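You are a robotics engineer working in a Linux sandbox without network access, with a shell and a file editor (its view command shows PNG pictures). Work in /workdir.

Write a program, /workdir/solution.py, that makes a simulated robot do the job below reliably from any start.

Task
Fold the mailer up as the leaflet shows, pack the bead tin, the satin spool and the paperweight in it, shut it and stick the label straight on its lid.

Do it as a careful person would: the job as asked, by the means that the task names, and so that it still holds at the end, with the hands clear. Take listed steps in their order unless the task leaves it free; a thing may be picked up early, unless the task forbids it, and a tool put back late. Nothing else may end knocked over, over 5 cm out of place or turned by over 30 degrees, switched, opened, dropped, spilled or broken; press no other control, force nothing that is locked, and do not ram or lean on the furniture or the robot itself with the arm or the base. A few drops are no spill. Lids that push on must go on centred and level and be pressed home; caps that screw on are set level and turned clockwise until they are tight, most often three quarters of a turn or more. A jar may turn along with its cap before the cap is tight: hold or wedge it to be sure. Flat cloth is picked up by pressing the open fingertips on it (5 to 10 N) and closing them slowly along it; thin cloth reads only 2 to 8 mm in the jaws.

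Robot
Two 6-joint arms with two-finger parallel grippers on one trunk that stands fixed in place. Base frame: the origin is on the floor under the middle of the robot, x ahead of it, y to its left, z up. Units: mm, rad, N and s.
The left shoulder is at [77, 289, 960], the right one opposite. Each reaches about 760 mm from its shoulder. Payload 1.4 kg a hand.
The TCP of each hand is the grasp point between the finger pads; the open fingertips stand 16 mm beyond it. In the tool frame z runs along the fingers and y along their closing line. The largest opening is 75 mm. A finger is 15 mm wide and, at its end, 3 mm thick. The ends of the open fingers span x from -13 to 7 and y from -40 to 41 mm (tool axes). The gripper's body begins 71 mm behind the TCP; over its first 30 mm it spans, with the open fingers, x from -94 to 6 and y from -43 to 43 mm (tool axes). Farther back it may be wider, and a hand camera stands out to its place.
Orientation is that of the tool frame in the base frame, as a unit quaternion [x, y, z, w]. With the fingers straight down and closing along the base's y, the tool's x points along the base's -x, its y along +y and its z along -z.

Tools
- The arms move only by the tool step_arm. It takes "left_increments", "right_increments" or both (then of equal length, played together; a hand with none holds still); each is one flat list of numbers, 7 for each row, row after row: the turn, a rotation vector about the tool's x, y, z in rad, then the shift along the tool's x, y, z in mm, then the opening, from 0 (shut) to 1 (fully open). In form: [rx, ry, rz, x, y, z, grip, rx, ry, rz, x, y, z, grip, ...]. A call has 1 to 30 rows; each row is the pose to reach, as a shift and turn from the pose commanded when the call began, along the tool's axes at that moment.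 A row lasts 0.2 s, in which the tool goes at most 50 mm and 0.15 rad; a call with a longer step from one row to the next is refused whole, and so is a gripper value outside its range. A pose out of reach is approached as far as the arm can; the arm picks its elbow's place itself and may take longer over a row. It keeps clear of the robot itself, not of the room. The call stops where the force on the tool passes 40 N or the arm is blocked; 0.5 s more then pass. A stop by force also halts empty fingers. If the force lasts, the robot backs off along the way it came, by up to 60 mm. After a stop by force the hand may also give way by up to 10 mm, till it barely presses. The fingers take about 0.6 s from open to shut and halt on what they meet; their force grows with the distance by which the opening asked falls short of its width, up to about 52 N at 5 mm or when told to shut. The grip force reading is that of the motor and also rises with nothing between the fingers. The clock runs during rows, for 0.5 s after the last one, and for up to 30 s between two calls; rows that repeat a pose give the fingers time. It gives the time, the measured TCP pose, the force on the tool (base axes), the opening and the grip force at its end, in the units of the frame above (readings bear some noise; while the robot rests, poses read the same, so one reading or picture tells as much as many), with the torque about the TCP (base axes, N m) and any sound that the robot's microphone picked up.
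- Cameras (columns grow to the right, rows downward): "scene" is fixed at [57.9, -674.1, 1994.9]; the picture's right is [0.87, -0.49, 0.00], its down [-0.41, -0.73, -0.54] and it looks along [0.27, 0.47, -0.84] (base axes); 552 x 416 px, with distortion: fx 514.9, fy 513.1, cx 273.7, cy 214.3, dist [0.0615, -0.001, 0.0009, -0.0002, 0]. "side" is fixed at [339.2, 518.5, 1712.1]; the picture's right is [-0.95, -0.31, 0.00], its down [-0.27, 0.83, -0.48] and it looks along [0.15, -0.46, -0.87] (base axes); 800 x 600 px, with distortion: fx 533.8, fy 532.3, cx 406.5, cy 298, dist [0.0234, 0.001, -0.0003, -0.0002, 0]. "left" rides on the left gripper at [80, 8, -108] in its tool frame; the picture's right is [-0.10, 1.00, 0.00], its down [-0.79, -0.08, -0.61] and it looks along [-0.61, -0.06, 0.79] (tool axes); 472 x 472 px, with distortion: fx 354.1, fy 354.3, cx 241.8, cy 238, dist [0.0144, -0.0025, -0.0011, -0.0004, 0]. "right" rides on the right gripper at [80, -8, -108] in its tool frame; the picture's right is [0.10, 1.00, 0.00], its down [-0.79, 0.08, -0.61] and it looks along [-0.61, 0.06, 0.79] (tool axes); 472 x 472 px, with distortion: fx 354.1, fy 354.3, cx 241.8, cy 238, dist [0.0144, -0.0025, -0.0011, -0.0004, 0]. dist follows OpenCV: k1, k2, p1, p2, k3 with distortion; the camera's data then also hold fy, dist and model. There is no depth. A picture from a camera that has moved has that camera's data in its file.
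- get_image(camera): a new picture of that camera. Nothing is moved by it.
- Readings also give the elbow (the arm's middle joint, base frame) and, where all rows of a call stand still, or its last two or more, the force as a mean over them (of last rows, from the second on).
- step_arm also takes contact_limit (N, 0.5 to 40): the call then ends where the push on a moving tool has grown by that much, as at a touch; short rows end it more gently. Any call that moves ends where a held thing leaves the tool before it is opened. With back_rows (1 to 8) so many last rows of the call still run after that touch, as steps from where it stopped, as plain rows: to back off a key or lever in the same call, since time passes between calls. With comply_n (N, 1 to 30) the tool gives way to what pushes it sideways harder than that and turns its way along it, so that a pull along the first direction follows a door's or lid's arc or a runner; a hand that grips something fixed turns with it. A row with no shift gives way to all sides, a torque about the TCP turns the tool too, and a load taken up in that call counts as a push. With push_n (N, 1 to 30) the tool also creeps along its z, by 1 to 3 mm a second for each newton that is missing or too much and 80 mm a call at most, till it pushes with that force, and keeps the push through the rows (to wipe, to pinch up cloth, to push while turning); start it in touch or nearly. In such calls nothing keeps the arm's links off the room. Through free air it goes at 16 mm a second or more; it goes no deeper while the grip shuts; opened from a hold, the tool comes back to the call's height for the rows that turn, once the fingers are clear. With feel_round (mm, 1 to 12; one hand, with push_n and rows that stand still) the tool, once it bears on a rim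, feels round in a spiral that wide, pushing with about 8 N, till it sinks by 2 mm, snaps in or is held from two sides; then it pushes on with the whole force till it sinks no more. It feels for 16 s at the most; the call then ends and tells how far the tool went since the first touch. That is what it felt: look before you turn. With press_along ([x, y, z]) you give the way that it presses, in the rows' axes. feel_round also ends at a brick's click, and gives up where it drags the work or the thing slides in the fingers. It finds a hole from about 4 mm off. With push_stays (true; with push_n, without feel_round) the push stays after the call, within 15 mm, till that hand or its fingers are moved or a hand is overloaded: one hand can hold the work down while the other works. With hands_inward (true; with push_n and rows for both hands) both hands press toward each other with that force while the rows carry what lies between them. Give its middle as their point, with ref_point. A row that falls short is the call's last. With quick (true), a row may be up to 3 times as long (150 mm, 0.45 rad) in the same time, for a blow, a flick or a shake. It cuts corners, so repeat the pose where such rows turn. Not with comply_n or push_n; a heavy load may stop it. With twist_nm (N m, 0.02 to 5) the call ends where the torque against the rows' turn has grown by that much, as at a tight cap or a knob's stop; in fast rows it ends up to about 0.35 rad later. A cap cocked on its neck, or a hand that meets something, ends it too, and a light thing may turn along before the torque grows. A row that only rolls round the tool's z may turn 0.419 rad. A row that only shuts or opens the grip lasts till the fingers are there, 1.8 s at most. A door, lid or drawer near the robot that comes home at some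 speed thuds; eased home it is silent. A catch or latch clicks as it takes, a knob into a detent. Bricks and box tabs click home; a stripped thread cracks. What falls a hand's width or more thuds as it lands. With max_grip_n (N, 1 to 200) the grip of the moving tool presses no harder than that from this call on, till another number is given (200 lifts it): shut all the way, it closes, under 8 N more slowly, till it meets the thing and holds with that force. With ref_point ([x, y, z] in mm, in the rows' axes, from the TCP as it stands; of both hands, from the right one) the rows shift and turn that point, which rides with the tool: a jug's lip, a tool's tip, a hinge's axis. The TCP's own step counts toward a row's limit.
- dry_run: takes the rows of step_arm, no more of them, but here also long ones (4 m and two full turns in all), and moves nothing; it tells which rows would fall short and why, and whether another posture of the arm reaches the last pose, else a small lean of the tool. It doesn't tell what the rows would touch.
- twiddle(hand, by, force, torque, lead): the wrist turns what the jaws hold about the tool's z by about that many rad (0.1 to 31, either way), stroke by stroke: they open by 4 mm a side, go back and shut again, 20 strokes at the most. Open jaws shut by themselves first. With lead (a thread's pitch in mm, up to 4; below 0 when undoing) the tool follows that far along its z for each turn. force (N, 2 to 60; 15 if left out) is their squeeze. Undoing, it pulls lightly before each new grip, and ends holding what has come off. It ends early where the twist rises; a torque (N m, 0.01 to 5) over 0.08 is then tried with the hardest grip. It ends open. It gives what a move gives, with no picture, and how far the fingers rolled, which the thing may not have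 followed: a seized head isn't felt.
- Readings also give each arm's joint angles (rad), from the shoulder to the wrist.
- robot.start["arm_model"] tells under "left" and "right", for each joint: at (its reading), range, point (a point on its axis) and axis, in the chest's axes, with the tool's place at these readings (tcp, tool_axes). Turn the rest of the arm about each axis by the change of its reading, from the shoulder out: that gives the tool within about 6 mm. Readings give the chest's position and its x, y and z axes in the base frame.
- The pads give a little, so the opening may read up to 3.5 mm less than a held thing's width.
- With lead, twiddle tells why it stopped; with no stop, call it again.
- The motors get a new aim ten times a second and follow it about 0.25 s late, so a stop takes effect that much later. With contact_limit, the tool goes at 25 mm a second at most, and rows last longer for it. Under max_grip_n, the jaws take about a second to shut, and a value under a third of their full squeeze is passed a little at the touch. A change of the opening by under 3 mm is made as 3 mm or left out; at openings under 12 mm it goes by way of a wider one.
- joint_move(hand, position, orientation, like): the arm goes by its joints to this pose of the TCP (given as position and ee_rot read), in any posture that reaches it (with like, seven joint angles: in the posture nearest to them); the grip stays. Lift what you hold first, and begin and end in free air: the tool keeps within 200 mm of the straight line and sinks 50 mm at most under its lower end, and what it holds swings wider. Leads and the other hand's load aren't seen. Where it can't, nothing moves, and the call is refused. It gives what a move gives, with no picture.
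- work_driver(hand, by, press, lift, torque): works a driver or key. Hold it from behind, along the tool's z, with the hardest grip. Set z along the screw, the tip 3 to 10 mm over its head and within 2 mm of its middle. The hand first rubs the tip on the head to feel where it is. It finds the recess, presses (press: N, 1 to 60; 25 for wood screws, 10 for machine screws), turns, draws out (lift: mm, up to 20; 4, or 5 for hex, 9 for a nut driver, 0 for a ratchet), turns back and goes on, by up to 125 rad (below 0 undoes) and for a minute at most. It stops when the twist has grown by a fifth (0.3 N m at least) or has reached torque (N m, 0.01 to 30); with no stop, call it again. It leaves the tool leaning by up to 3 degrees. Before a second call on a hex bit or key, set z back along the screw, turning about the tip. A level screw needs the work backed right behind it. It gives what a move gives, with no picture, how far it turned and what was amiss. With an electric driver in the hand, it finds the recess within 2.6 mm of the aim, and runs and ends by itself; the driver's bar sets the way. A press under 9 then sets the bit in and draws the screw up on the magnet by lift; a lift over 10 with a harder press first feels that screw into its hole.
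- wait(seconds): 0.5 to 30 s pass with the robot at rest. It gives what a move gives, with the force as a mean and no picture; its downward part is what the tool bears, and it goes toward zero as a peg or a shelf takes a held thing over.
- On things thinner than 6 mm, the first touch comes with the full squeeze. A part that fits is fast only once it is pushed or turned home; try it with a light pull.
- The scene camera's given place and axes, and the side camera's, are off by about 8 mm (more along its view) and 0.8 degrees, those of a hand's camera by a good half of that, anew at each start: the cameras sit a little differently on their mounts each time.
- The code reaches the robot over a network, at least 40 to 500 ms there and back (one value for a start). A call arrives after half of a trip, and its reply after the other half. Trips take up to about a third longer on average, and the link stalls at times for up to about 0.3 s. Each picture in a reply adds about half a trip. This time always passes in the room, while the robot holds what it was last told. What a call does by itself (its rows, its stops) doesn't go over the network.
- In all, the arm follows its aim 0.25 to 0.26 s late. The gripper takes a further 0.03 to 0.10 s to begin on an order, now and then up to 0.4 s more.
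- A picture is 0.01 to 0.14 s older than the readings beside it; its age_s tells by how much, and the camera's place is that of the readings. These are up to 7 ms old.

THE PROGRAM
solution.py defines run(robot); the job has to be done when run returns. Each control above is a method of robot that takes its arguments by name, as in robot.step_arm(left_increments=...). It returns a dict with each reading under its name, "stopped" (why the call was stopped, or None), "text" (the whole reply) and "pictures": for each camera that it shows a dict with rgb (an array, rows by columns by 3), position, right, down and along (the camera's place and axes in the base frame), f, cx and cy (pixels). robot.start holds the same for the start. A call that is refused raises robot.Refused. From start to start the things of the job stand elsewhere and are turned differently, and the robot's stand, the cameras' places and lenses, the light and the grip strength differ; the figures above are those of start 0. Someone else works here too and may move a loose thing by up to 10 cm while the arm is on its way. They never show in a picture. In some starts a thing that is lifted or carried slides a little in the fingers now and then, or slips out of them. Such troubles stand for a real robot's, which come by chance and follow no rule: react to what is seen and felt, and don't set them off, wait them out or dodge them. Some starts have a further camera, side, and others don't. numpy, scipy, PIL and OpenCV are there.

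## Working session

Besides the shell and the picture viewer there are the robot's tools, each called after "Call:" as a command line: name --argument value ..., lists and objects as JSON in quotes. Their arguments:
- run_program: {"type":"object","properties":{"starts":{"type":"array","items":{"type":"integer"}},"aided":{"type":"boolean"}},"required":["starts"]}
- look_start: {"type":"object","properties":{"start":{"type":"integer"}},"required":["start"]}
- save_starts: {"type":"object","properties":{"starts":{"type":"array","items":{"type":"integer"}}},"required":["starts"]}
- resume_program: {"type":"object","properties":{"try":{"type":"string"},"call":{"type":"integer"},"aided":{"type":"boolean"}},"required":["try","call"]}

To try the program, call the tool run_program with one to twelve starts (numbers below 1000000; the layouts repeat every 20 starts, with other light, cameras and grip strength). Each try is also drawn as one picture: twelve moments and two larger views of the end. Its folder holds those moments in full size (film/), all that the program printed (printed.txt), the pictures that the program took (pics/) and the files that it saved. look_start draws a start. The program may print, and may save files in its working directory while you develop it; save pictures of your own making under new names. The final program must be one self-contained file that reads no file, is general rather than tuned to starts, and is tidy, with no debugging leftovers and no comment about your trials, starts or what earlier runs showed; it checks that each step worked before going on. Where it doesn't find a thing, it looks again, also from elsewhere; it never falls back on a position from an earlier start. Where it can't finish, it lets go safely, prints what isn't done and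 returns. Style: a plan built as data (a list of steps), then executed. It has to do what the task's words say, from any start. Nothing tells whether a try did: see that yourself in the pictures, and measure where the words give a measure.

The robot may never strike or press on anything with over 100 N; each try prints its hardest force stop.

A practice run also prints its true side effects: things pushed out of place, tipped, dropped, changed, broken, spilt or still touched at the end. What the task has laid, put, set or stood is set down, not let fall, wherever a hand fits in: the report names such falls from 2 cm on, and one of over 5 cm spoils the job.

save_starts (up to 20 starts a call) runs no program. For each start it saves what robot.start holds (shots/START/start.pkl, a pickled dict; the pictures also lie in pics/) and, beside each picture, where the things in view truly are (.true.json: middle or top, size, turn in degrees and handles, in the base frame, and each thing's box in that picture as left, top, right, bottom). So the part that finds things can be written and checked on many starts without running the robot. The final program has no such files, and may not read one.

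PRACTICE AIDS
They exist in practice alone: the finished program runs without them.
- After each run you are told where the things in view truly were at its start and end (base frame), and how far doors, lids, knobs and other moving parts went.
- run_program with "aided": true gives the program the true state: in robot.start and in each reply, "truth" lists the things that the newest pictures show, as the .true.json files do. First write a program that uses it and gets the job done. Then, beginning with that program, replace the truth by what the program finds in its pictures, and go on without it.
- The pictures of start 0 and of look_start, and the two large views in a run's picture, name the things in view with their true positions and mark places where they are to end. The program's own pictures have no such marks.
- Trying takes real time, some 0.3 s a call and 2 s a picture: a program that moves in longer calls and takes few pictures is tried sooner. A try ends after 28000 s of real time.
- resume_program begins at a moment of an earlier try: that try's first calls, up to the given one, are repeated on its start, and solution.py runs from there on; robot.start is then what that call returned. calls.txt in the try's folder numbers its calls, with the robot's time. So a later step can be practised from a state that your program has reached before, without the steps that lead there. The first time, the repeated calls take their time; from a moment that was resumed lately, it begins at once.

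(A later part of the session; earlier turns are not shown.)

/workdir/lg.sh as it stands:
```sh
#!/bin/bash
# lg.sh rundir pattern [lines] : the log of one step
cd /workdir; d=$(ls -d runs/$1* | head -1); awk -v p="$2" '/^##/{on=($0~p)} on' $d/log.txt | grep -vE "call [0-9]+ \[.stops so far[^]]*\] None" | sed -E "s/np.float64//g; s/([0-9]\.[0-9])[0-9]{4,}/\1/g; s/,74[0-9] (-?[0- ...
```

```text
truly, parts that move: mailer left back ear turns from 90 (shut) to 0 (open) degrees: 0 at the start, -15.8 to 150.4 on the way, 89.5 at the end; mailer left outer wall turns from 90 (shut) to 0 (open) degrees: -0 at the start, -6.6 to 90.4 on the way, 89.6 at the end; mailer back wall turns from 90 (shut) to 0 (open) degrees: -0 at the start, -0 to 149.9 on the way, 91.1 at the end; mailer left wall top turns from 90 (shut) to 0 (open) degrees: 0 at the start, -0.5 to 99.5 on the way, 90.3 at the end; mailer left front ear turns from 90 (shut) to 0 (open) degrees: -0 at the start, -28.7 to 154.2 on the way, 89.5 at the end; mailer left inner wall turns from 90 (shut) to 0 (open) degrees: 0 at the start, -0.2 to 107.6 on the way, 89.1 at the end; mailer left lid wing turns from 90 (shut) to 0 (open) degrees: 0 at the start, -1.2 to 172 on the way, 95 at the end; mailer right inner wall turns from 90 (shut) to 0 (open) degrees: 0 at the start, -0.3 to 107.7 on the way, 90 at the end
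END 40 tries 2730.4

start 103: the program ran to its end; ended at 2245 s after 937 calls; force stops 0; side effects: none; picture: runs/106_start103/film.png
truly, at the start (base frame, mm): mailer middle [370.0, 125.0, 741.0], turned -89.0 degrees; bead tin middle [383.0, -231.0, 758.0], turned -75.0 degrees; mailer inside top [374.0, 125.0, 743.0], turned -89.0 degrees; satin spool middle [295.0, -245.0, 758.0], turned -75.0 degrees; paperweight middle [466.0, -203.0, 758.0], turned -69.0 degrees; label middle [397.0, 457.0, 815.0], turned -113.0 degrees; mailer front wall middle [285.0, 124.0, 741.0], turned to 0.0 degrees (shut 90.0, open 0.0); mailer left front ear middle [284.0, 233.0, 741.0], turned to -0.0 degrees (shut 90.0, open 0.0); mailer right front ear middle [288.0, 15.0, 741.0], turned to -0.0 degrees (shut 90.0, open 0.0); mailer left outer wall middle [368.0, 245.0, 741.0], turned to -0.0 degrees (shut 90.0, open 0.0); mailer right outer wall middle [372.0, 5.0, 741.0], turned to -0.0 degrees (shut 90.0, open 0.0); mailer back wall middle [456.0, 127.0, 741.0], turned to -0.0 degrees (shut 90.0, open 0.0); mailer left wall top middle [368.0, 280.0, 741.0], turned to 0.0 degrees (shut 90.0, open 0.0); mailer right wall top middle [373.0, -30.0, 741.0], turned to 0.0 degrees (shut 90.0, open 0.0); mailer left back ear middle [453.0, 235.0, 741.0], turned to 0.0 degrees (shut 90.0, open 0.0); mailer right back ear middle [456.0, 18.0, 741.0], turned to 0.0 degrees (shut 90.0, open 0.0)
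truly, at the end (base frame, mm): label middle [397.0, 94.0, 804.0], turned -114.0 degrees; mailer right wall top middle [358.0, 18.0, 805.0], turned to 89.2 degrees (shut 90.0, open 0.0); mailer left wall top middle [427.0, 174.0, 805.0], turned to 89.0 degrees (shut 90.0, open 0.0); mailer left front ear middle [399.0, 186.0, 772.0], turned to 89.5 degrees (shut 90.0, open 0.0); mailer front wall middle [343.0, 118.0, 773.0], turned to 89.2 degrees (shut 90.0, open 0.0); mailer tuck flap middle [345.0, 117.0, 772.0], turned to 88.3 degrees (shut 90.0, open 0.0); mailer lid middle [393.0, 96.0, 802.0], turned to 91.3 degrees (shut 90.0, open 0.0); mailer left lid wing middle [424.0, 164.0, 779.0], turned to 94.1 degrees (shut 90.0, open 0.0); mailer right outer wall middle [356.0, 15.0, 773.0], turned to 89.6 degrees (shut 90.0, open 0.0); mailer right lid wing middle [363.0, 27.0, 779.0], turned to 95.0 degrees (shut 90.0, open 0.0); mailer left inner wall middle [425.0, 170.0, 774.0], turned to 90.4 degrees (shut 90.0, open 0.0); mailer left outer wall middle [428.0, 177.0, 773.0], turned to 89.6 degrees (shut 90.0, open 0.0); mailer right inner wall middle [359.0, 21.0, 774.0], turned to 90.2 degrees (shut 90.0, open 0.0); order picking board middle [381.0, -226.0, 744.0], turned -75.0 degrees; label feeder middle [432.0, 442.0, 777.0], turned -113.0 degrees; mailer back wall middle [441.0, 74.0, 773.0], turned to 91.2 degrees (shut 90.0, open 0.0)
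truly, parts that move: mailer front wall turns from 90 (shut) to 0 (open) degrees: 0 at the start, 0 to 148.7 on the way, 89.2 at the end; mailer left front ear turns from 90 (shut) to 0 (open) degrees: -0 at the start, -30.4 to 154.4 on the way, 89.5 at the end; mailer right front ear turns from 90 (shut) to 0 (open) degrees: -0 at the start, -28.8 to 157.3 on the way, 89.5 at the end; mailer left outer wall turns from 90 (shut) to 0 (open) degrees: -0 at the start, -3.3 to 90.4 on the way, 89.6 at the end; mailer right outer wall turns from 90 (shut) to 0 (open) degrees: -0 at the start, -5.7 to 90.4 on the way, 89.6 at the end; mailer back wall turns from 90 (shut) to 0 (open) degrees: -0 at the start, -0 to 155.3 on the way, 91.2 at the end; mailer left wall top turns from 90 (shut) to 0 (open) degrees: 0 at the start, -0.6 to 99.5 on the way, 89 at the end; mailer right wall top turns from 90 (shut) to 0 (open) degrees: 0 at the start, -0.7 to 99.3 on the way, 89.2 at the end
END 35 tries 2244.2

start 113: the program ran to its end; ended at 2537 s after 1043 calls; force stops 0; side effects: none; picture: runs/106_start113/film.png
truly, at the start (base frame, mm): mailer middle [462.0, 134.0, 741.0], turned -88.0 degrees; bead tin middle [476.0, -182.0, 758.0], turned -72.0 degrees; mailer inside top [466.0, 134.0, 743.0], turned -88.0 degrees; satin spool middle [390.0, -201.0, 758.0], turned -72.0 degrees; paperweight middle [558.0, -150.0, 758.0], turned -66.0 degrees; label middle [464.0, 478.0, 815.0], turned -119.0 degrees; mailer left front ear middle [375.0, 240.0, 741.0], turned to -0.0 degrees (shut 90.0, open 0.0); mailer left outer wall middle [459.0, 254.0, 741.0], turned to -0.0 degrees (shut 90.0, open 0.0); mailer left wall top middle [458.0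, 288.0, 741.0], turned to 0.0 degrees (shut 90.0, open 0.0); mailer left inner wall middle [457.0, 323.0, 741.0], turned to 0.0 degrees (shut 90.0, open 0.0); mailer front wall middle [377.0, 131.0, 741.0], turned to 0.0 degrees (shut 90.0, open 0.0); mailer left back ear middle [543.0, 245.0, 741.0], turned to 0.0 degrees (shut 90.0, open 0.0); mailer back wall middle [548.0, 136.0, 741.0], turned to -0.0 degrees (shut 90.0, open 0.0); label feeder middle [497.0, 460.0, 777.0], turned -119.0 degrees; mailer right front ear middle [381.0, 23.0, 741.0], turned to -0.0 degrees (shut 90.0, open 0.0); mailer right outer wall middle [466.0, 14.0, 741.0], turned to -0.0 degrees (shut 90.0, open 0.0)
truly, at the end (base frame, mm): mailer middle [398.0, 99.0, 741.0], turned -115.0 degrees; label middle [401.0, 96.0, 804.0], turned -116.0 degrees; mailer left wall top middle [434.0, 176.0, 805.0], turned to 89.7 degrees (shut 90.0, open 0.0); mailer right wall top middle [361.0, 22.0, 805.0], turned to 89.0 degrees (shut 90.0, open 0.0); mailer left front ear middle [406.0, 189.0, 772.0], turned to 89.5 degrees (shut 90.0, open 0.0); mailer front wall middle [348.0, 123.0, 773.0], turned to 89.3 degrees (shut 90.0, open 0.0); mailer tuck flap middle [351.0, 121.0, 772.0], turned to 88.3 degrees (shut 90.0, open 0.0); mailer lid middle [398.0, 99.0, 802.0], turned to 91.3 degrees (shut 90.0, open 0.0); mailer left lid wing middle [431.0, 167.0, 779.0], turned to 92.9 degrees (shut 90.0, open 0.0); mailer left outer wall middle [436.0, 179.0, 773.0], turned to 89.6 degrees (shut 90.0, open 0.0); mailer left inner wall middle [433.0, 173.0, 774.0], turned to 89.7 degrees (shut 90.0, open 0.0); mailer right outer wall middle [360.0, 19.0, 773.0], turned to 89.6 degrees (shut 90.0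, open 0.0); mailer right lid wing middle [367.0, 31.0, 779.0], turned to 95.6 degrees (shut 90.0, open 0.0); mailer right inner wall middle [363.0, 26.0, 774.0], turned to 90.3 degrees (shut 90.0, open 0.0); order picking board middle [475.0, -177.0, 744.0], turned -72.0 degrees; mailer back wall middle [446.0, 77.0, 773.0], turned to 91.1 degrees (shut 90.0, open 0.0)
truly, parts that move: mailer left front ear turns from 90 (shut) to 0 (open) degrees: -0 at the start, -32.8 to 155.7 on the way, 89.5 at the end; mailer left outer wall turns from 90 (shut) to 0 (open) degrees: -0 at the start, -2.7 to 90.4 on the way, 89.6 at the end; mailer left wall top turns from 90 (shut) to 0 (open) degrees: 0 at the start, -0.6 to 99.5 on the way, 89.7 at the end; mailer left inner wall turns from 90 (shut) to 0 (open) degrees: 0 at the start, -0.3 to 103.4 on the way, 89.7 at the end; mailer front wall turns from 90 (shut) to 0 (open) degrees: 0 at the start, -0.5 to 149.3 on the way, 89.3 at the end; mailer left back ear turns from 90 (shut) to 0 (open) degrees: 0 at the start, -54.5 to 145.7 on the way, 89.5 at the end; mailer back wall turns from 90 (shut) to 0 (open) degrees: -0 at the start, -0 to 155.1 on the way, 91.1 at the end; mailer right front ear turns from 90 (shut) to 0 (open) degrees: -0 at the start, -31.1 to 149.8 on the way, 89.5 at the end
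END 38 tries 2536.6

start 115: the program ran to its end; ended at 2731 s after 973 calls; force stops 0; side effects: none; picture: runs/106_start115/film.png
truly, at the start (base frame, mm): mailer middle [443.0, -50.0, 741.0], turned -108.0 degrees; bead tin middle [427.0, -348.0, 758.0], turned -90.0 degrees; mailer inside top [446.0, -51.0, 743.0], turned -108.0 degrees; satin spool middle [339.0, -340.0, 758.0], turned -90.0 degrees; paperweight middle [515.0, -343.0, 758.0], turned -84.0 degrees; label middle [435.0, 321.0, 815.0], turned -85.0 degrees; label feeder middle [473.0, 325.0, 777.0], turned -85.0 degrees; order picking board middle [427.0, -343.0, 744.0], turned -90.0 degrees; mailer left front ear middle [397.0, 80.0, 741.0], turned to -0.0 degrees (shut 90.0, open 0.0); mailer left inner wall middle [502.0, 130.0, 741.0], turned to 0.0 degrees (shut 90.0, open 0.0); mailer left wall top middle [491.0, 97.0, 741.0], turned to 0.0 degrees (shut 90.0, open 0.0); mailer right inner wall middle [384.0, -229.0, 741.0], turned to 0.0 degrees (shut 90.0, open 0.0); mailer left outer wall middle [480.0, 64.0, 741.0], turned to -0.0 degrees (shut 90.0, open 0.0)
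truly, at the end (base frame, mm): mailer middle [380.0, 110.0, 741.0], turned -116.0 degrees; label middle [379.0, 112.0, 804.0], turned -116.0 degrees; mailer right wall top middle [343.0, 33.0, 805.0], turned to 89.9 degrees (shut 90.0, open 0.0); mailer left wall top middle [417.0, 186.0, 805.0], turned to 89.4 degrees (shut 90.0, open 0.0); mailer front wall middle [331.0, 133.0, 773.0], turned to 89.2 degrees (shut 90.0, open 0.0); mailer left front ear middle [390.0, 200.0, 772.0], turned to 89.5 degrees (shut 90.0, open 0.0); mailer tuck flap middle [334.0, 132.0, 772.0], turned to 88.4 degrees (shut 90.0, open 0.0); mailer lid middle [380.0, 109.0, 802.0], turned to 91.2 degrees (shut 90.0, open 0.0); mailer left lid wing middle [413.0, 176.0, 779.0], turned to 97.8 degrees (shut 90.0, open 0.0); mailer right outer wall middle [342.0, 30.0, 773.0], turned to 89.6 degrees (shut 90.0, open 0.0); mailer left inner wall middle [416.0, 183.0, 774.0], turned to 90.0 degrees (shut 90.0, open 0.0); mailer left outer wall middle [419.0, 189.0, 773.0], turned to 89.6 degrees (shut 90.0, open 0.0); mailer right lid wing middle [349.0, 42.0, 779.0], turned to 97.4 degrees (shut 90.0, open 0.0); mailer right inner wall middle [345.0, 36.0, 774.0], turned to 89.5 degrees (shut 90.0, open 0.0); label feeder middle [473.0, 325.0, 777.0], turned -85.0 degrees; mailer back wall middle [428.0, 86.0, 773.0], turned to 91.2 degrees (shut 90.0, open 0.0)
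truly, parts that move: mailer left front ear turns from 90 (shut) to 0 (open) degrees: -0 at the start, -27.9 to 151 on the way, 89.5 at the end; mailer left inner wall turns from 90 (shut) to 0 (open) degrees: 0 at the start, -0.4 to 110.3 on the way, 90 at the end; mailer left wall top turns from 90 (shut) to 0 (open) degrees: 0 at the start, -0.5 to 99.5 on the way, 89.4 at the end; mailer right inner wall turns from 90 (shut) to 0 (open) degrees: 0 at the start, -0.4 to 106 on the way, 89.5 at the end; mailer left outer wall turns from 90 (shut) to 0 (open) degrees: -0 at the start, -5.9 to 90.4 on the way, 89.6 at the end; mailer right wall top turns from 90 (shut) to 0 (open) degrees: 0 at the start, -0.9 to 99.4 on the way, 89.9 at the end; mailer right outer wall turns from 90 (shut) to 0 (open) degrees: -0 at the start, -5.1 to 90.4 on the way, 89.6 at the end; mailer right front ear turns from 90 (shut) to 0 (open) degrees: -0 at the start, -27.8 to 146.6 on the way, 89.5 at the end
END 35 tries 2728.7

start 116: the program ran to its end; ended at 2656 s after 1000 calls; force stops 0; side effects: none; picture: runs/106_start116/film.png
truly, at the start (base frame, mm): mailer middle [310.0, 34.0, 741.0], turned -64.0 degrees; bead tin middle [328.0, -307.0, 758.0], turned -86.0 degrees; mailer inside top [313.0, 36.0, 743.0], turned -64.0 degrees; satin spool middle [240.0, -304.0, 758.0], turned -86.0 degrees; paperweight middle [416.0, -296.0, 758.0], turned -80.0 degrees; label middle [353.0, 316.0, 815.0], turned -67.0 degrees; mailer front wall middle [233.0, -3.0, 741.0], turned to 0.0 degrees (shut 90.0, open 0.0); mailer left outer wall middle [258.0, 142.0, 741.0], turned to -0.0 degrees (shut 90.0, open 0.0); mailer left front ear middle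 [187.0, 96.0, 741.0], turned to -0.0 degrees (shut 90.0, open 0.0); mailer back wall middle [387.0, 71.0, 741.0], turned to -0.0 degrees (shut 90.0, open 0.0); mailer left wall top middle [243.0, 174.0, 741.0], turned to 0.0 degrees (shut 90.0, open 0.0); mailer left back ear middle [339.0, 168.0, 741.0], turned to 0.0 degrees (shut 90.0, open 0.0); mailer left inner wall middle [228.0, 205.0, 741.0], turned to 0.0 degrees (shut 90.0, open 0.0); mailer right front ear middle [281.0, -100.0, 741.0], turned to -0.0 degrees (shut 90.0, open 0.0); mailer right outer wall middle [361.0, -74.0, 741.0], turned to -0.0 degrees (shut 90.0, open 0.0); mailer right back ear middle [433.0, -28.0, 741.0], turned to 0.0 degrees (shut 90.0, open 0.0)
truly, at the end (base frame, mm): mailer middle [402.0, 92.0, 741.0], turned -115.0 degrees; label middle [407.0, 89.0, 804.0], turned -116.0 degrees; label feeder middle [388.0, 331.0, 777.0], turned -67.0 degrees; mailer right wall top middle [365.0, 15.0, 805.0], turned to 88.7 degrees (shut 90.0, open 0.0); mailer left wall top middle [438.0, 169.0, 805.0], turned to 89.6 degrees (shut 90.0, open 0.0); mailer left front ear middle [411.0, 182.0, 772.0], turned to 89.5 degrees (shut 90.0, open 0.0); mailer front wall middle [353.0, 115.0, 773.0], turned to 89.3 degrees (shut 90.0, open 0.0); mailer tuck flap middle [355.0, 114.0, 772.0], turned to 88.2 degrees (shut 90.0, open 0.0); mailer right outer wall middle [364.0, 12.0, 773.0], turned to 89.6 degrees (shut 90.0, open 0.0); mailer lid middle [402.0, 92.0, 802.0], turned to 91.4 degrees (shut 90.0, open 0.0); mailer left lid wing middle [435.0, 159.0, 779.0], turned to 95.5 degrees (shut 90.0, open 0.0); mailer right lid wing middle [371.0, 24.0, 779.0], turned to 95.5 degrees (shut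 90.0, open 0.0); mailer right inner wall middle [367.0, 18.0, 774.0], turned to 90.7 degrees (shut 90.0, open 0.0); mailer left outer wall middle [440.0, 172.0, 773.0], turned to 89.6 degrees (shut 90.0, open 0.0); mailer left inner wall middle [437.0, 165.0, 774.0], turned to 89.7 degrees (shut 90.0, open 0.0); order picking board middle [328.0, -302.0, 744.0], turned -86.0 degrees
truly, parts that move: mailer front wall turns from 90 (shut) to 0 (open) degrees: 0 at the start, 0 to 151.5 on the way, 89.3 at the end; mailer left outer wall turns from 90 (shut) to 0 (open) degrees: -0 at the start, -2.1 to 90.4 on the way, 89.6 at the end; mailer left front ear turns from 90 (shut) to 0 (open) degrees: -0 at the start, -40.3 to 153.6 on the way, 89.5 at the end; mailer back wall turns from 90 (shut) to 0 (open) degrees: -0 at the start, -0 to 152.4 on the way, 91.1 at the end; mailer left wall top turns from 90 (shut) to 0 (open) degrees: 0 at the start, -0.8 to 99.2 on the way, 89.6 at the end; mailer left back ear turns from 90 (shut) to 0 (open) degrees: 0 at the start, -22.5 to 148.2 on the way, 89.5 at the end; mailer left inner wall turns from 90 (shut) to 0 (open) degrees: 0 at the start, -0.2 to 108.7 on the way, 89.7 at the end; mailer right front ear turns from 90 (shut) to 0 (open) degrees: -0 at the start, -40.4 to 155.8 on the way, 89.5 at the end
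END 34 tries 2654.9

start 118: the program ran to its end; ended at 2182 s after 905 calls; force stops 0; side effects: none; picture: runs/106_start118/film.png
truly, at the start (base frame, mm): mailer middle [426.0, 60.0, 741.0], turned -111.0 degrees; bead tin middle [430.0, -294.0, 758.0], turned -87.0 degrees; mailer inside top [430.0, 58.0, 743.0], turned -111.0 degrees; satin spool middle [341.0, -289.0, 758.0], turned -87.0 degrees; paperweight middle [517.0, -285.0, 758.0], turned -81.0 degrees; label middle [396.0, 394.0, 815.0], turned -114.0 degrees; order picking board middle [429.0, -289.0, 744.0], turned -87.0 degrees; mailer right inner wall middle [358.0, -117.0, 741.0], turned to 0.0 degrees (shut 90.0, open 0.0); mailer right wall top middle [370.0, -85.0, 741.0], turned to 0.0 degrees (shut 90.0, open 0.0); label feeder middle [431.0, 379.0, 777.0], turned -114.0 degrees; mailer right outer wall middle [383.0, -52.0, 741.0], turned to -0.0 degrees (shut 90.0, open 0.0); mailer right back ear middle [465.0, -72.0, 741.0], turned to 0.0 degrees (shut 90.0, open 0.0); mailer right lid wing middle [548.0, -95.0, 741.0], turned to 0.0 degrees (shut 90.0, open 0.0); mailer right front ear middle [308.0, -11.0, 741.0], turned to -0.0 degrees (shut 90.0, open 0.0); mailer back wall middle [506.0, 29.0, 741.0], turned to -0.0 degrees (shut 90.0, open 0.0); mailer left front ear middle [387.0, 192.0, 741.0], turned to -0.0 degrees (shut 90.0, open 0.0)
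truly, at the end (base frame, mm): label middle [371.0, 108.0, 804.0], turned -115.0 degrees; mailer left wall top middle [402.0, 185.0, 805.0], turned to 89.3 degrees (shut 90.0, open 0.0); mailer left front ear middle [374.0, 198.0, 772.0], turned to 89.5 degrees (shut 90.0, open 0.0); mailer right wall top middle [331.0, 31.0, 805.0], turned to 89.2 degrees (shut 90.0, open 0.0); mailer front wall middle [317.0, 131.0, 773.0], turned to 89.2 degrees (shut 90.0, open 0.0); mailer tuck flap middle [320.0, 130.0, 772.0], turned to 88.3 degrees (shut 90.0, open 0.0); mailer lid middle [367.0, 108.0, 802.0], turned to 91.3 degrees (shut 90.0, open 0.0); mailer left lid wing middle [399.0, 176.0, 779.0], turned to 94.8 degrees (shut 90.0, open 0.0); mailer left outer wall middle [403.0, 189.0, 773.0], turned to 89.6 degrees (shut 90.0, open 0.0); mailer left inner wall middle [400.0, 182.0, 774.0], turned to 90.0 degrees (shut 90.0, open 0.0); label feeder middle [431.0, 379.0, 777.0], turned -114.0 degrees; mailer right outer wall middle [329.0, 28.0, 773.0], turned to 89.6 degrees (shut 90.0, open 0.0); mailer right lid wing middle [336.0, 40.0, 779.0], turned to 95.0 degrees (shut 90.0, open 0.0); mailer right inner wall middle [332.0, 34.0, 774.0], turned to 90.2 degrees (shut 90.0, open 0.0); mailer back wall middle [415.0, 86.0, 773.0], turned to 91.2 degrees (shut 90.0, open 0.0); order picking board middle [429.0, -289.0, 744.0], turned -87.0 degrees
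truly, parts that move: mailer right inner wall turns from 90 (shut) to 0 (open) degrees: 0 at the start, -0.3 to 108.8 on the way, 90.2 at the end; mailer right wall top turns from 90 (shut) to 0 (open) degrees: 0 at the start, -0.7 to 99.2 on the way, 89.2 at the end; mailer right outer wall turns from 90 (shut) to 0 (open) degrees: -0 at the start, -5.9 to 90.4 on the way, 89.6 at the end; mailer right back ear turns from 90 (shut) to 0 (open) degrees: 0 at the start, -37.2 to 148 on the way, 89.5 at the end; mailer right lid wing turns from 90 (shut) to 0 (open) degrees: 0 at the start, -6.3 to 172 on the way, 95 at the end; mailer right front ear turns from 90 (shut) to 0 (open) degrees: -0 at the start, -27.6 to 158.1 on the way, 89.5 at the end; mailer back wall turns from 90 (shut) to 0 (open) degrees: -0 at the start, -0 to 150.4 on the way, 91.2 at the end; mailer left front ear turns from 90 (shut) to 0 (open) degrees: -0 at the start, -28 to 153.2 on the way, 89.5 at the end
END 34 tries 2181.4

start 117: the program ran to its end; ended at 2818 s after 1054 calls; force stops 0; side effects: none; picture: runs/106_start117/film.png
truly, at the start (base frame, mm): mailer middle [321.0, 126.0, 741.0], turned -75.0 degrees; bead tin middle [302.0, -227.0, 758.0], turned -106.0 degrees; mailer inside top [325.0, 127.0, 743.0], turned -75.0 degrees; satin spool middle [220.0, -194.0, 758.0], turned -106.0 degrees; paperweight middle [388.0, -246.0, 758.0], turned -100.0 degrees; label middle [349.0, 403.0, 815.0], turned -56.0 degrees; mailer left back ear middle [375.0, 252.0, 741.0], turned to 0.0 degrees (shut 90.0, open 0.0); mailer back wall middle [404.0, 147.0, 741.0], turned to -0.0 degrees (shut 90.0, open 0.0); order picking board middle [304.0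, -222.0, 744.0], turned -106.0 degrees; mailer right inner wall middle [369.0, -57.0, 741.0], turned to 0.0 degrees (shut 90.0, open 0.0); mailer left outer wall middle [291.0, 242.0, 741.0], turned to -0.0 degrees (shut 90.0, open 0.0); mailer left lid wing middle [460.0, 265.0, 741.0], turned to 0.0 degrees (shut 90.0, open 0.0); mailer right wall top middle [360.0, -24.0, 741.0], turned to 0.0 degrees (shut 90.0, open 0.0); mailer left wall top middle [282.0, 275.0, 741.0], turned to 0.0 degrees (shut 90.0, open 0.0); mailer lid middle [485.0, 168.0, 741.0], turned to -0.0 degrees (shut 90.0, open 0.0); mailer right front ear middle [267.0, -1.0, 741.0], turned to -0.0 degrees (shut 90.0, open 0.0)
truly, at the end (base frame, mm): label middle [379.0, 97.0, 804.0], turned -114.0 degrees; mailer left wall top middle [414.0, 178.0, 805.0], turned to 89.2 degrees (shut 90.0, open 0.0); mailer right wall top middle [343.0, 23.0, 805.0], turned to 88.6 degrees (shut 90.0, open 0.0); mailer left front ear middle [387.0, 190.0, 772.0], turned to 89.5 degrees (shut 90.0, open 0.0); mailer front wall middle [329.0, 123.0, 773.0], turned to 89.2 degrees (shut 90.0, open 0.0); mailer tuck flap middle [332.0, 122.0, 772.0], turned to 88.4 degrees (shut 90.0, open 0.0); mailer lid middle [379.0, 100.0, 802.0], turned to 91.2 degrees (shut 90.0, open 0.0); label feeder middle [381.0, 424.0, 777.0], turned -56.0 degrees; mailer left lid wing middle [411.0, 167.0, 779.0], turned to 97.0 degrees (shut 90.0, open 0.0); mailer left outer wall middle [416.0, 181.0, 773.0], turned to 89.6 degrees (shut 90.0, open 0.0); mailer left inner wall middle [413.0, 174.0, 774.0], turned to 90.2 degrees (shut 90.0, open 0.0); mailer right outer wall middle [342.0, 20.0, 773.0], turned to 89.6 degrees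 (shut 90.0, open 0.0); mailer right lid wing middle [348.0, 32.0, 779.0], turned to 96.5 degrees (shut 90.0, open 0.0); mailer right inner wall middle [345.0, 26.0, 774.0], turned to 90.7 degrees (shut 90.0, open 0.0); order picking board middle [304.0, -222.0, 744.0], turned -106.0 degrees; mailer back wall middle [427.0, 78.0, 773.0], turned to 91.2 degrees (shut 90.0, open 0.0)
truly, parts that move: mailer left back ear turns from 90 (shut) to 0 (open) degrees: 0 at the start, -68.6 to 149.6 on the way, 89.5 at the end; mailer back wall turns from 90 (shut) to 0 (open) degrees: -0 at the start, -0 to 159.5 on the way, 91.2 at the end; mailer right inner wall turns from 90 (shut) to 0 (open) degrees: 0 at the start, -0.4 to 110.9 on the way, 90.7 at the end; mailer left outer wall turns from 90 (shut) to 0 (open) degrees: -0 at the start, -6.8 to 90.4 on the way, 89.6 at the end; mailer left lid wing turns from 90 (shut) to 0 (open) degrees: 0 at the start, -0.7 to 172 on the way, 97 at the end; mailer right wall top turns from 90 (shut) to 0 (open) degrees: 0 at the start, -0.6 to 98.9 on the way, 88.6 at the end; mailer left wall top turns from 90 (shut) to 0 (open) degrees: 0 at the start, -0.5 to 99.2 on the way, 89.2 at the end; mailer lid turns from 90 (shut) to 0 (open) degrees: -0 at the start, -5.1 to 91.5 on the way, 91.2 at the end
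END 39 tries 2816.9

start 109: the program ran to its end; ended at 1897 s after 768 calls; force stops 0; side effects: none; picture: runs/106_start109/film.png
truly, at the start (base frame, mm): mailer middle [413.0, 211.0, 741.0], turned -97.0 degrees; bead tin middle [463.0, -108.0, 758.0], turned -90.0 degrees; mailer inside top [417.0, 210.0, 743.0], turned -97.0 degrees; satin spool middle [375.0, -98.0, 758.0], turned -90.0 degrees; paperweight middle [551.0, -104.0, 758.0], turned -84.0 degrees; label middle [430.0, 530.0, 815.0], turned -120.0 degrees; mailer front wall middle [328.0, 222.0, 741.0], turned to 0.0 degrees (shut 90.0, open 0.0); mailer left front ear middle [343.0, 329.0, 741.0], turned to -0.0 degrees (shut 90.0, open 0.0); mailer right front ear middle [315.0, 114.0, 741.0], turned to -0.0 degrees (shut 90.0, open 0.0); mailer left outer wall middle [428.0, 330.0, 741.0], turned to -0.0 degrees (shut 90.0, open 0.0); mailer left wall top middle [433.0, 364.0, 741.0], turned to 0.0 degrees (shut 90.0, open 0.0); mailer right outer wall middle [397.0, 92.0, 741.0], turned to -0.0 degrees (shut 90.0, open 0.0); mailer left inner wall middle [437.0, 398.0, 741.0], turned to 0.0 degrees (shut 90.0, open 0.0); mailer back wall middle [498.0, 200.0, 741.0], turned to -0.0 degrees (shut 90.0, open 0.0); mailer left back ear middle [510.0, 308.0, 741.0], turned to 0.0 degrees (shut 90.0, open 0.0); mailer right wall top middle [393.0, 57.0, 741.0], turned to 0.0 degrees (shut 90.0, open 0.0)
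truly, at the end (base frame, mm): mailer middle [373.0, 79.0, 741.0], turned -116.0 degrees; bead tin middle [463.0, -108.0, 758.0], turned -90.0 degrees; mailer inside top [377.0, 77.0, 743.0], turned -116.0 degrees; satin spool middle [375.0, -98.0, 758.0], turned -90.0 degrees; paperweight middle [551.0, -104.0, 758.0], turned -84.0 degrees; label middle [430.0, 530.0, 815.0], turned -120.0 degrees; mailer right lid wing middle [371.0, -32.0, 857.0], turned to -0.0 degrees (shut 90.0, open 0.0); mailer tuck flap middle [406.0, 63.0, 936.0], turned to 0.2 degrees (shut 90.0, open 0.0); mailer right wall top middle [335.0, 3.0, 805.0], turned to 88.7 degrees (shut 90.0, open 0.0); mailer left lid wing middle [459.0, 148.0, 857.0], turned to 1.3 degrees (shut 90.0, open 0.0); mailer lid middle [415.0, 58.0, 857.0], turned to 7.1 degrees (shut 90.0, open 0.0); mailer right outer wall middle [334.0, 0.0, 773.0], turned to 89.6 degrees (shut 90.0, open 0.0); mailer left front ear middle [384.0, 170.0, 772.0], turned to 86.4 degrees (shut 90.0, open 0.0); mailer right inner wall middle [337.0, 6.0, 774.0], turned to 90.7 degrees (shut 90.0, open 0.0); mailer left inner wall middle [453.0, 240.0, 783.0], turned to 1.0 degrees (shut 90.0, open 0.0); mailer front wall middle [325.0, 103.0, 773.0], turned to 90.1 degrees (shut 90.0, open 0.0)
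truly, parts that move: mailer front wall turns from 90 (shut) to 0 (open) degrees: 0 at the start, -0.1 to 146.9 on the way, 90.1 at the end; mailer left front ear turns from 90 (shut) to 0 (open) degrees: -0 at the start, -27.2 to 149.2 on the way, 86.4 at the end; mailer right front ear turns from 90 (shut) to 0 (open) degrees: -0 at the start, -24.4 to 147.8 on the way, 89.5 at the end; mailer left outer wall turns from 90 (shut) to 0 (open) degrees: -0 at the start, -2.1 to 45.6 on the way, 20.9 at the end; mailer left wall top turns from 90 (shut) to 0 (open) degrees: 0 at the start, -0.5 to 21.2 on the way, 8.2 at the end; mailer right outer wall turns from 90 (shut) to 0 (open) degrees: -0 at the start, -5.3 to 90.4 on the way, 89.6 at the end; mailer left inner wall turns from 90 (shut) to 0 (open) degrees: 0 at the start, 0 to 11.3 on the way, 1 at the end; mailer back wall turns from 90 (shut) to 0 (open) degrees: -0 at the start, -0 to 148.4 on the way, 90.3 at the end
lift the front wall: the arm stopped short: out of reach
STOP could not crease the left side

start 112: the program ran to its end; ended at 3179 s after 1116 calls; force stops 0; side effects: none; picture: runs/106_start112/film.png
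truly, at the start (base frame, mm): mailer middle [449.0, 78.0, 741.0], turned -121.0 degrees; bead tin middle [457.0, -239.0, 758.0], turned 65.0 degrees; mailer inside top [452.0, 76.0, 743.0], turned -121.0 degrees; satin spool middle [533.0, -285.0, 758.0], turned 65.0 degrees; paperweight middle [375.0, -207.0, 758.0], turned 71.0 degrees; label middle [375.0, 423.0, 815.0], turned -80.0 degrees; label feeder middle [412.0, 430.0, 777.0], turned -80.0 degrees; order picking board middle [455.0, -244.0, 744.0], turned 65.0 degrees; mailer left front ear middle [432.0, 214.0, 741.0], turned to -0.0 degrees (shut 90.0, open 0.0); mailer left inner wall middle [545.0, 240.0, 741.0], turned to 0.0 degrees (shut 90.0, open 0.0); mailer left wall top middle [528.0, 211.0, 741.0], turned to 0.0 degrees (shut 90.0, open 0.0); mailer left outer wall middle [510.0, 181.0, 741.0], turned to -0.0 degrees (shut 90.0, open 0.0)
truly, at the end (base frame, mm): label middle [389.0, 89.0, 804.0], turned -117.0 degrees; mailer right wall top middle [355.0, 13.0, 805.0], turned to 88.9 degrees (shut 90.0, open 0.0); mailer left wall top middle [430.0, 166.0, 805.0], turned to 89.4 degrees (shut 90.0, open 0.0); mailer left front ear middle [402.0, 179.0, 772.0], turned to 89.5 degrees (shut 90.0, open 0.0); mailer front wall middle [344.0, 113.0, 773.0], turned to 89.2 degrees (shut 90.0, open 0.0); mailer tuck flap middle [346.0, 112.0, 772.0], turned to 88.3 degrees (shut 90.0, open 0.0); mailer lid middle [393.0, 89.0, 802.0], turned to 91.3 degrees (shut 90.0, open 0.0); mailer left lid wing middle [426.0, 156.0, 779.0], turned to 97.1 degrees (shut 90.0, open 0.0); mailer right outer wall middle [354.0, 10.0, 773.0], turned to 89.6 degrees (shut 90.0, open 0.0); mailer left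 outer wall middle [431.0, 169.0, 773.0], turned to 89.6 degrees (shut 90.0, open 0.0); mailer left inner wall middle [428.0, 163.0, 774.0], turned to 89.9 degrees (shut 90.0, open 0.0); mailer right lid wing middle [361.0, 22.0, 779.0], turned to 97.6 degrees (shut 90.0, open 0.0); mailer right inner wall middle [357.0, 16.0, 774.0], turned to 90.5 degrees (shut 90.0, open 0.0); label feeder middle [412.0, 430.0, 777.0], turned -80.0 degrees; mailer back wall middle [440.0, 66.0, 773.0], turned to 91.2 degrees (shut 90.0, open 0.0); order picking board middle [454.0, -245.0, 744.0], turned 65.0 degrees
truly, parts that move: mailer left front ear turns from 90 (shut) to 0 (open) degrees: -0 at the start, -31.7 to 152.3 on the way, 89.5 at the end; mailer left inner wall turns from 90 (shut) to 0 (open) degrees: 0 at the start, -0.1 to 111.2 on the way, 89.9 at the end; mailer left wall top turns from 90 (shut) to 0 (open) degrees: 0 at the start, -0.7 to 99.2 on the way, 89.4 at the end; mailer left outer wall turns from 90 (shut) to 0 (open) degrees: -0 at the start, -3.6 to 90.4 on the way, 89.6 at the end; mailer front wall turns from 90 (shut) to 0 (open) degrees: 0 at the start, 0 to 149.2 on the way, 89.2 at the end; mailer right inner wall turns from 90 (shut) to 0 (open) degrees: 0 at the start, -0.5 to 109.3 on the way, 90.5 at the end; mailer right wall top turns from 90 (shut) to 0 (open) degrees: 0 at the start, -0.8 to 99.5 on the way, 88.9 at the end; mailer left back ear turns from 90 (shut) to 0 (open) degrees: 0 at the start, -29.5 to 148 on the way, 89.5 at the end
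END 40 tries 3176.1

start 119: the program ran to its end; ended at 2310 s after 930 calls; force stops 0; side effects: none; picture: runs/106_start119/film.png
truly, at the start (base frame, mm): mailer middle [303.0, 193.0, 741.0], turned -57.0 degrees; bead tin middle [375.0, -124.0, 758.0], turned -83.0 degrees; mailer inside top [307.0, 195.0, 743.0], turned -57.0 degrees; satin spool middle [287.0, -126.0, 758.0], turned -83.0 degrees; paperweight middle [462.0, -109.0, 758.0], turned -77.0 degrees; label middle [299.0, 531.0, 815.0], turned -95.0 degrees; mailer back wall middle [375.0, 240.0, 741.0], turned to -0.0 degrees (shut 90.0, open 0.0); mailer left outer wall middle [238.0, 293.0, 741.0], turned to -0.0 degrees (shut 90.0, open 0.0); mailer left back ear middle [314.0, 330.0, 741.0], turned to 0.0 degrees (shut 90.0, open 0.0); mailer left wall top middle [219.0, 322.0, 741.0], turned to 0.0 degrees (shut 90.0, open 0.0); mailer front wall middle [232.0, 146.0, 741.0], turned to 0.0 degrees (shut 90.0, open 0.0); mailer left front ear middle [173.0, 238.0, 741.0], turned to -0.0 degrees (shut 90.0, open 0.0); mailer left inner wall middle [200.0, 351.0, 741.0], turned to 0.0 degrees (shut 90.0, open 0.0); mailer lid middle [445.0, 286.0, 741.0], turned to -0.0 degrees (shut 90.0, open 0.0); mailer left lid wing middle [390.0, 369.0, 741.0], turned to 0.0 degrees (shut 90.0, open 0.0); mailer right back ear middle [433.0, 148.0, 741.0], turned to 0.0 degrees (shut 90.0, open 0.0)
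truly, at the end (base frame, mm): label middle [388.0, 96.0, 804.0], turned -115.0 degrees; mailer right wall top middle [344.0, 22.0, 805.0], turned to 88.9 degrees (shut 90.0, open 0.0); mailer left wall top middle [417.0, 176.0, 805.0], turned to 89.6 degrees (shut 90.0, open 0.0); mailer left front ear middle [390.0, 189.0, 772.0], turned to 89.5 degrees (shut 90.0, open 0.0); mailer right outer wall middle [343.0, 19.0, 773.0], turned to 89.6 degrees (shut 90.0, open 0.0); mailer right lid wing middle [350.0, 31.0, 779.0], turned to 95.6 degrees (shut 90.0, open 0.0); mailer right inner wall middle [346.0, 26.0, 774.0], turned to 90.4 degrees (shut 90.0, open 0.0); mailer front wall middle [332.0, 123.0, 773.0], turned to 89.3 degrees (shut 90.0, open 0.0); mailer left lid wing middle [414.0, 166.0, 779.0], turned to 95.8 degrees (shut 90.0, open 0.0); mailer tuck flap middle [334.0, 121.0, 772.0], turned to 88.1 degrees (shut 90.0, open 0.0); mailer left outer wall middle [419.0, 179.0, 773.0], turned to 89.6 degrees (shut 90.0, open 0.0); mailer left inner wall middle [416.0, 173.0, 774.0], turned to 89.8 degrees (shut 90.0, open 0.0); mailer lid middle [381.0, 99.0, 802.0], turned to 91.4 degrees (shut 90.0, open 0.0); order picking board middle [375.0, -119.0, 744.0], turned -83.0 degrees; label feeder middle [337.0, 528.0, 777.0], turned -95.0 degrees; mailer back wall middle [429.0, 76.0, 773.0], turned to 91.1 degrees (shut 90.0, open 0.0)
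truly, parts that move: mailer back wall turns from 90 (shut) to 0 (open) degrees: -0 at the start, -0 to 155.2 on the way, 91.1 at the end; mailer left outer wall turns from 90 (shut) to 0 (open) degrees: -0 at the start, -8 to 90.4 on the way, 89.6 at the end; mailer left back ear turns from 90 (shut) to 0 (open) degrees: 0 at the start, -29.7 to 151.8 on the way, 89.5 at the end; mailer left wall top turns from 90 (shut) to 0 (open) degrees: 0 at the start, -0.6 to 99.3 on the way, 89.6 at the end; mailer front wall turns from 90 (shut) to 0 (open) degrees: 0 at the start, 0 to 147.9 on the way, 89.3 at the end; mailer left front ear turns from 90 (shut) to 0 (open) degrees: -0 at the start, -27.8 to 149.2 on the way, 89.5 at the end; mailer left inner wall turns from 90 (shut) to 0 (open) degrees: 0 at the start, -0.1 to 110.2 on the way, 89.8 at the end; mailer lid turns from 90 (shut) to 0 (open) degrees: -0 at the start, -5.1 to 91.5 on the way, 91.4 at the end
END 34 tries 2308.9
```

```bash
cd /workdir; cp -r src /tmp/src_2055; W=240 X='^ (lag)' ./lg.sh 106_start101 'start the' 75
```

```text
## start the back wall 0 call 85
 pin left [10. 0. 5.2] 60.0 [0.4 -0.8 0.5] [0.2 -0.4 -0.9] twist 0.96 (16, 'back wall')
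 stroke ['left back ear', 'right back ear', 'back wall'] ((9.4), 1) ((9.6), 'right lid wing') [(10, 'right lid wing', 1), (9, 'stand', 13), (7, 'board', 7), (7, 'board', 9), (7, 'board', 11), (6, 'right lid wing', 3)]
 option [360. 150.] -25 6.6
 shift [360. 150.] -25 slide 0
 state 
 look 2 call 104 box [355.4 146.3] -23 cpu 16 02:55
 pin left [10. 0. 5.2] 60.0 [0.4 -0.8 0.5] [0.2 -0.4 -0.9] twist 0.96 (16, 'back wall')
 stroke ['left back ear', 'right back ear', 'back wall'] ((9.4), 1) ((9.6), 'right lid wing') [(10, 'right lid wing', 1), (8, 'stand', 13), (7, 'board', 7), (7, 'board', 9), (7, 'board', 11), (6, 'right lid wing', 3)]
108 pin l at[10.7 1.4 7.4] err[0.7 1.4 2.2] felt[0.9 -1. -18.2] op59.9 | M363,133 -24 
110 caught r at[75.1 -119. 24.5] err[0.6 1. 3.9] felt[-0.1 6.5 -2. ] op24.7 | M364,133 -24 Rbe=28.2
111 [22] r at[76.3 -111.9 25.6] err[1.8 7.7 4.1] felt[-0.2 0.7 -0.9] op24.2 | M364,133 -24 Rbe=10.1
115 [23] r at[84. -115.6 18.5] err[-3.6 1.8 2.8] felt[0.5 0.8 1.2] op24.4 | M364,133 -24 Rbe=24.5
119 [43, 38] r at[83. -81. 42.2] err[4. 1.7 1.1] felt[-4.8 1.5 6.2] op24.8 | M364,133 -24 bw=49.9 Rbe=37.3
121 [76, 38] r at[57.5 -80.5 51.7] err[2.4 2.5 2.8] felt[-6.5 2.2 3. ] op22.6 | M364,133 -24 bw=84.7 lid=-2.8 Rbe=32.9 Rlidwg=-3.4
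122 off | M364,133 -24 bw=36.5 Rbe=18.3 Rlidwg=-1.4
 state bw=36 Rbe=18
 look 3 call 130 box [357.6 144.4] -23 cpu 22 03:47
## start the front wall 0 call 130
 stroke ['left front ear', 'right front ear', 'front wall'] (-inf,) () [(-41, 'feeder', 4), (-41, 'feeder', 12), (-41, 'feeder', 20), (-41, 'feeder', 28), (-45, 'feeder', 2), (-45, 'feeder', 10)]
 option [370. 140.] -25 inf
 stroke ['left front ear', 'right front ear', 'front wall'] (-inf,) () [(-22, 'feeder', 20), (-22, 'feeder', 4), (-24, 'feeder', 28), (-27, 'feeder', 12), (-33, 'feeder', 2), (-33, 'feeder', 18)]
 option [430. 160.] 0 inf
 pin left [-10. -0. 3.8] 60.0 [-1. -0. 0.3] [-0.3 -0. -1. ] twist 0.92 (17, 'lid')
 stroke ['left front ear', 'right front ear', 'front wall'] ((-0.8), 11) ((-0.8), 'board') [(-1, 'board', 11), (-1, 'board', 27), (-15, 'table', 9), (-15, 'table', 25), (-34, 'stand', 1), (-34, 'stand', 3)]
 option [300. 120.] 25 17.2
 shift [300. 120.] 25 slide 0
 state bw=32 Rbe=17
 look 4 call 151 box [361.5 142.9] -13 cpu 34 04:45
 shift [300. 120.] 25 slide 8
 call 161 ["left hand out of reach, approached as far as the arm can: row 1 (row 1: the arm would meet the robot's body; short by 4.0 mm and 0.0 rad)"] None
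!! start the front wall the arm stopped short: out of reach
 resync [-0.2 -0.2 -0.2]
 resync [0.1 0.5 -0.3]
 state bw=32 Rbe=17
 look 5 call 174 box [361.3 141.8] -12 cpu 38 05:25
## start the front wall 1 call 174
 stroke ['left front ear', 'right front ear', 'front wall'] (-inf,) () [(-40, 'feeder', 4), (-40, 'feeder', 12), (-40, 'feeder', 20), (-40, 'feeder', 28), (-44, 'feeder', 2), (-44, 'feeder', 10)]
 option [370. 140.] -25 inf
 stroke ['left front ear', 'right front ear', 'front wall'] (-inf,) () [(-30, 'feeder', 4), (-30, 'feeder', 12), (-30, 'feeder', 20), (-30, 'feeder', 28), (-35, 'feeder', 2), (-35, 'feeder', 10)]
 option [355. 130.] -25 inf
 stroke ['left front ear', 'right front ear', 'front wall'] (-inf,) () [(-22, 'feeder', 20), (-22, 'feeder', 4), (-24, 'feeder', 28), (-27, 'feeder', 12), (-33, 'feeder', 2), (-33, 'feeder', 18)]
 option [430. 160.] 0 inf
 pin left [-10. -0. 3.8] 60.0 [-1. -0. 0.3] [-0.3 -0. -1. ] twist 0.92 (18, 'other arm')
 stroke ['left front ear', 'right front ear', 'front wall'] ((-0.8), 11) ((-0.8), 'board') [(-1, 'board', 11), (-1, 'board', 27), (-3, 'stand', 3), (-8, 'stand', 19), (-15, 'table', 1), (-15, 'table', 9)]
 option [330. 130.] 25 17.2
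 shift [330. 130.] 25 slide 16
 state bw=32 Rbe=15
 look 6 call 194 box [365.6 142.7] -11 cpu 53 06:51
 shift [330. 130.] 25 slide 24
 state bw=32 Rbe=15
 look 7 call 213 box [371.4 143.4] -9 cpu 56 07:31
 shift [330. 130.] 25 slide 32
 state bw=32 Rbe=15
 look 8 call 232 box [373.5 143.3] -9 cpu 60 08:17
 stroke ['left front ear', 'right front ear', 'front wall'] (-inf,) () [(-26, 'feeder', 20), (-29, 'feeder', 28), (-31, 'feeder', 4), (-32, 'feeder', 10), (-32, 'feeder', 18), (-32, 'feeder', 12)]
!! start the front wall the hands have no room for it
 state bw=32 Rbe=15
 look 9 call 238 box [373.3 143.2] -9 cpu 66 08:41
## start the front wall 2 call 238
 stroke ['left front ear', 'right front ear', 'front wall'] (-inf,) () [(-30, 'feeder', 4), (-30, 'feeder', 12), (-30, 'feeder', 20), (-30, 'feeder', 28), (-35, 'feeder', 2), (-35, 'feeder', 10)]
 option [355. 130.] -25 inf
 stroke ['left front ear', 'right front ear', 'front wall'] (-inf,) () [(-22, 'feeder', 20), (-22, 'feeder', 4), (-24, 'feeder', 28), (-27, 'feeder', 12), (-33, 'feeder', 2), (-33, 'feeder', 18)]
 option [430. 160.] 0 inf
 pin left [-10. -0. 3.8] 60.0 [-1. -0. 0.3] [-0.3 -0. -1. ] twist 0.92 (18, 'other arm')
 stroke ['left front ear', 'right front ear', 'front wall'] ((-0.8), 11) ((-0.8), 'board') [(-1, 'board', 11), (-1, 'board', 27), (-3, 'stand', 3), (-8, 'stand', 19), (-15, 'table', 1), (-15, 'table', 9)]
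 option [330. 130.] 25 17.2
 stroke ['left front ear', 'right front ear', 'front wall'] (-inf,) () [(-40, 'feeder', 4), (-40, 'feeder', 12), (-40, 'feeder', 20), (-40, 'feeder', 28), (-44, 'feeder', 2), (-44, 'feeder', 10)]
 option [370. 140.] -25 inf
 shift [330. 130.] 25 slide 40
 state bw=32 Rbe=15
 look 10 call 258 box [375. 143.1] -8 cpu 81 10:13
 shift [330. 130.] 25 slide 48
 stroke ['left front ear', 'right front ear', 'front wall'] (-inf,) () [(-26, 'feeder', 20), (-29, 'feeder', 28), (-30, 'feeder', 4), (-31, 'feeder', 10), (-31, 'feeder', 18), (-32, 'feeder', 26)]
!! start the front wall the hands have no room for it
```

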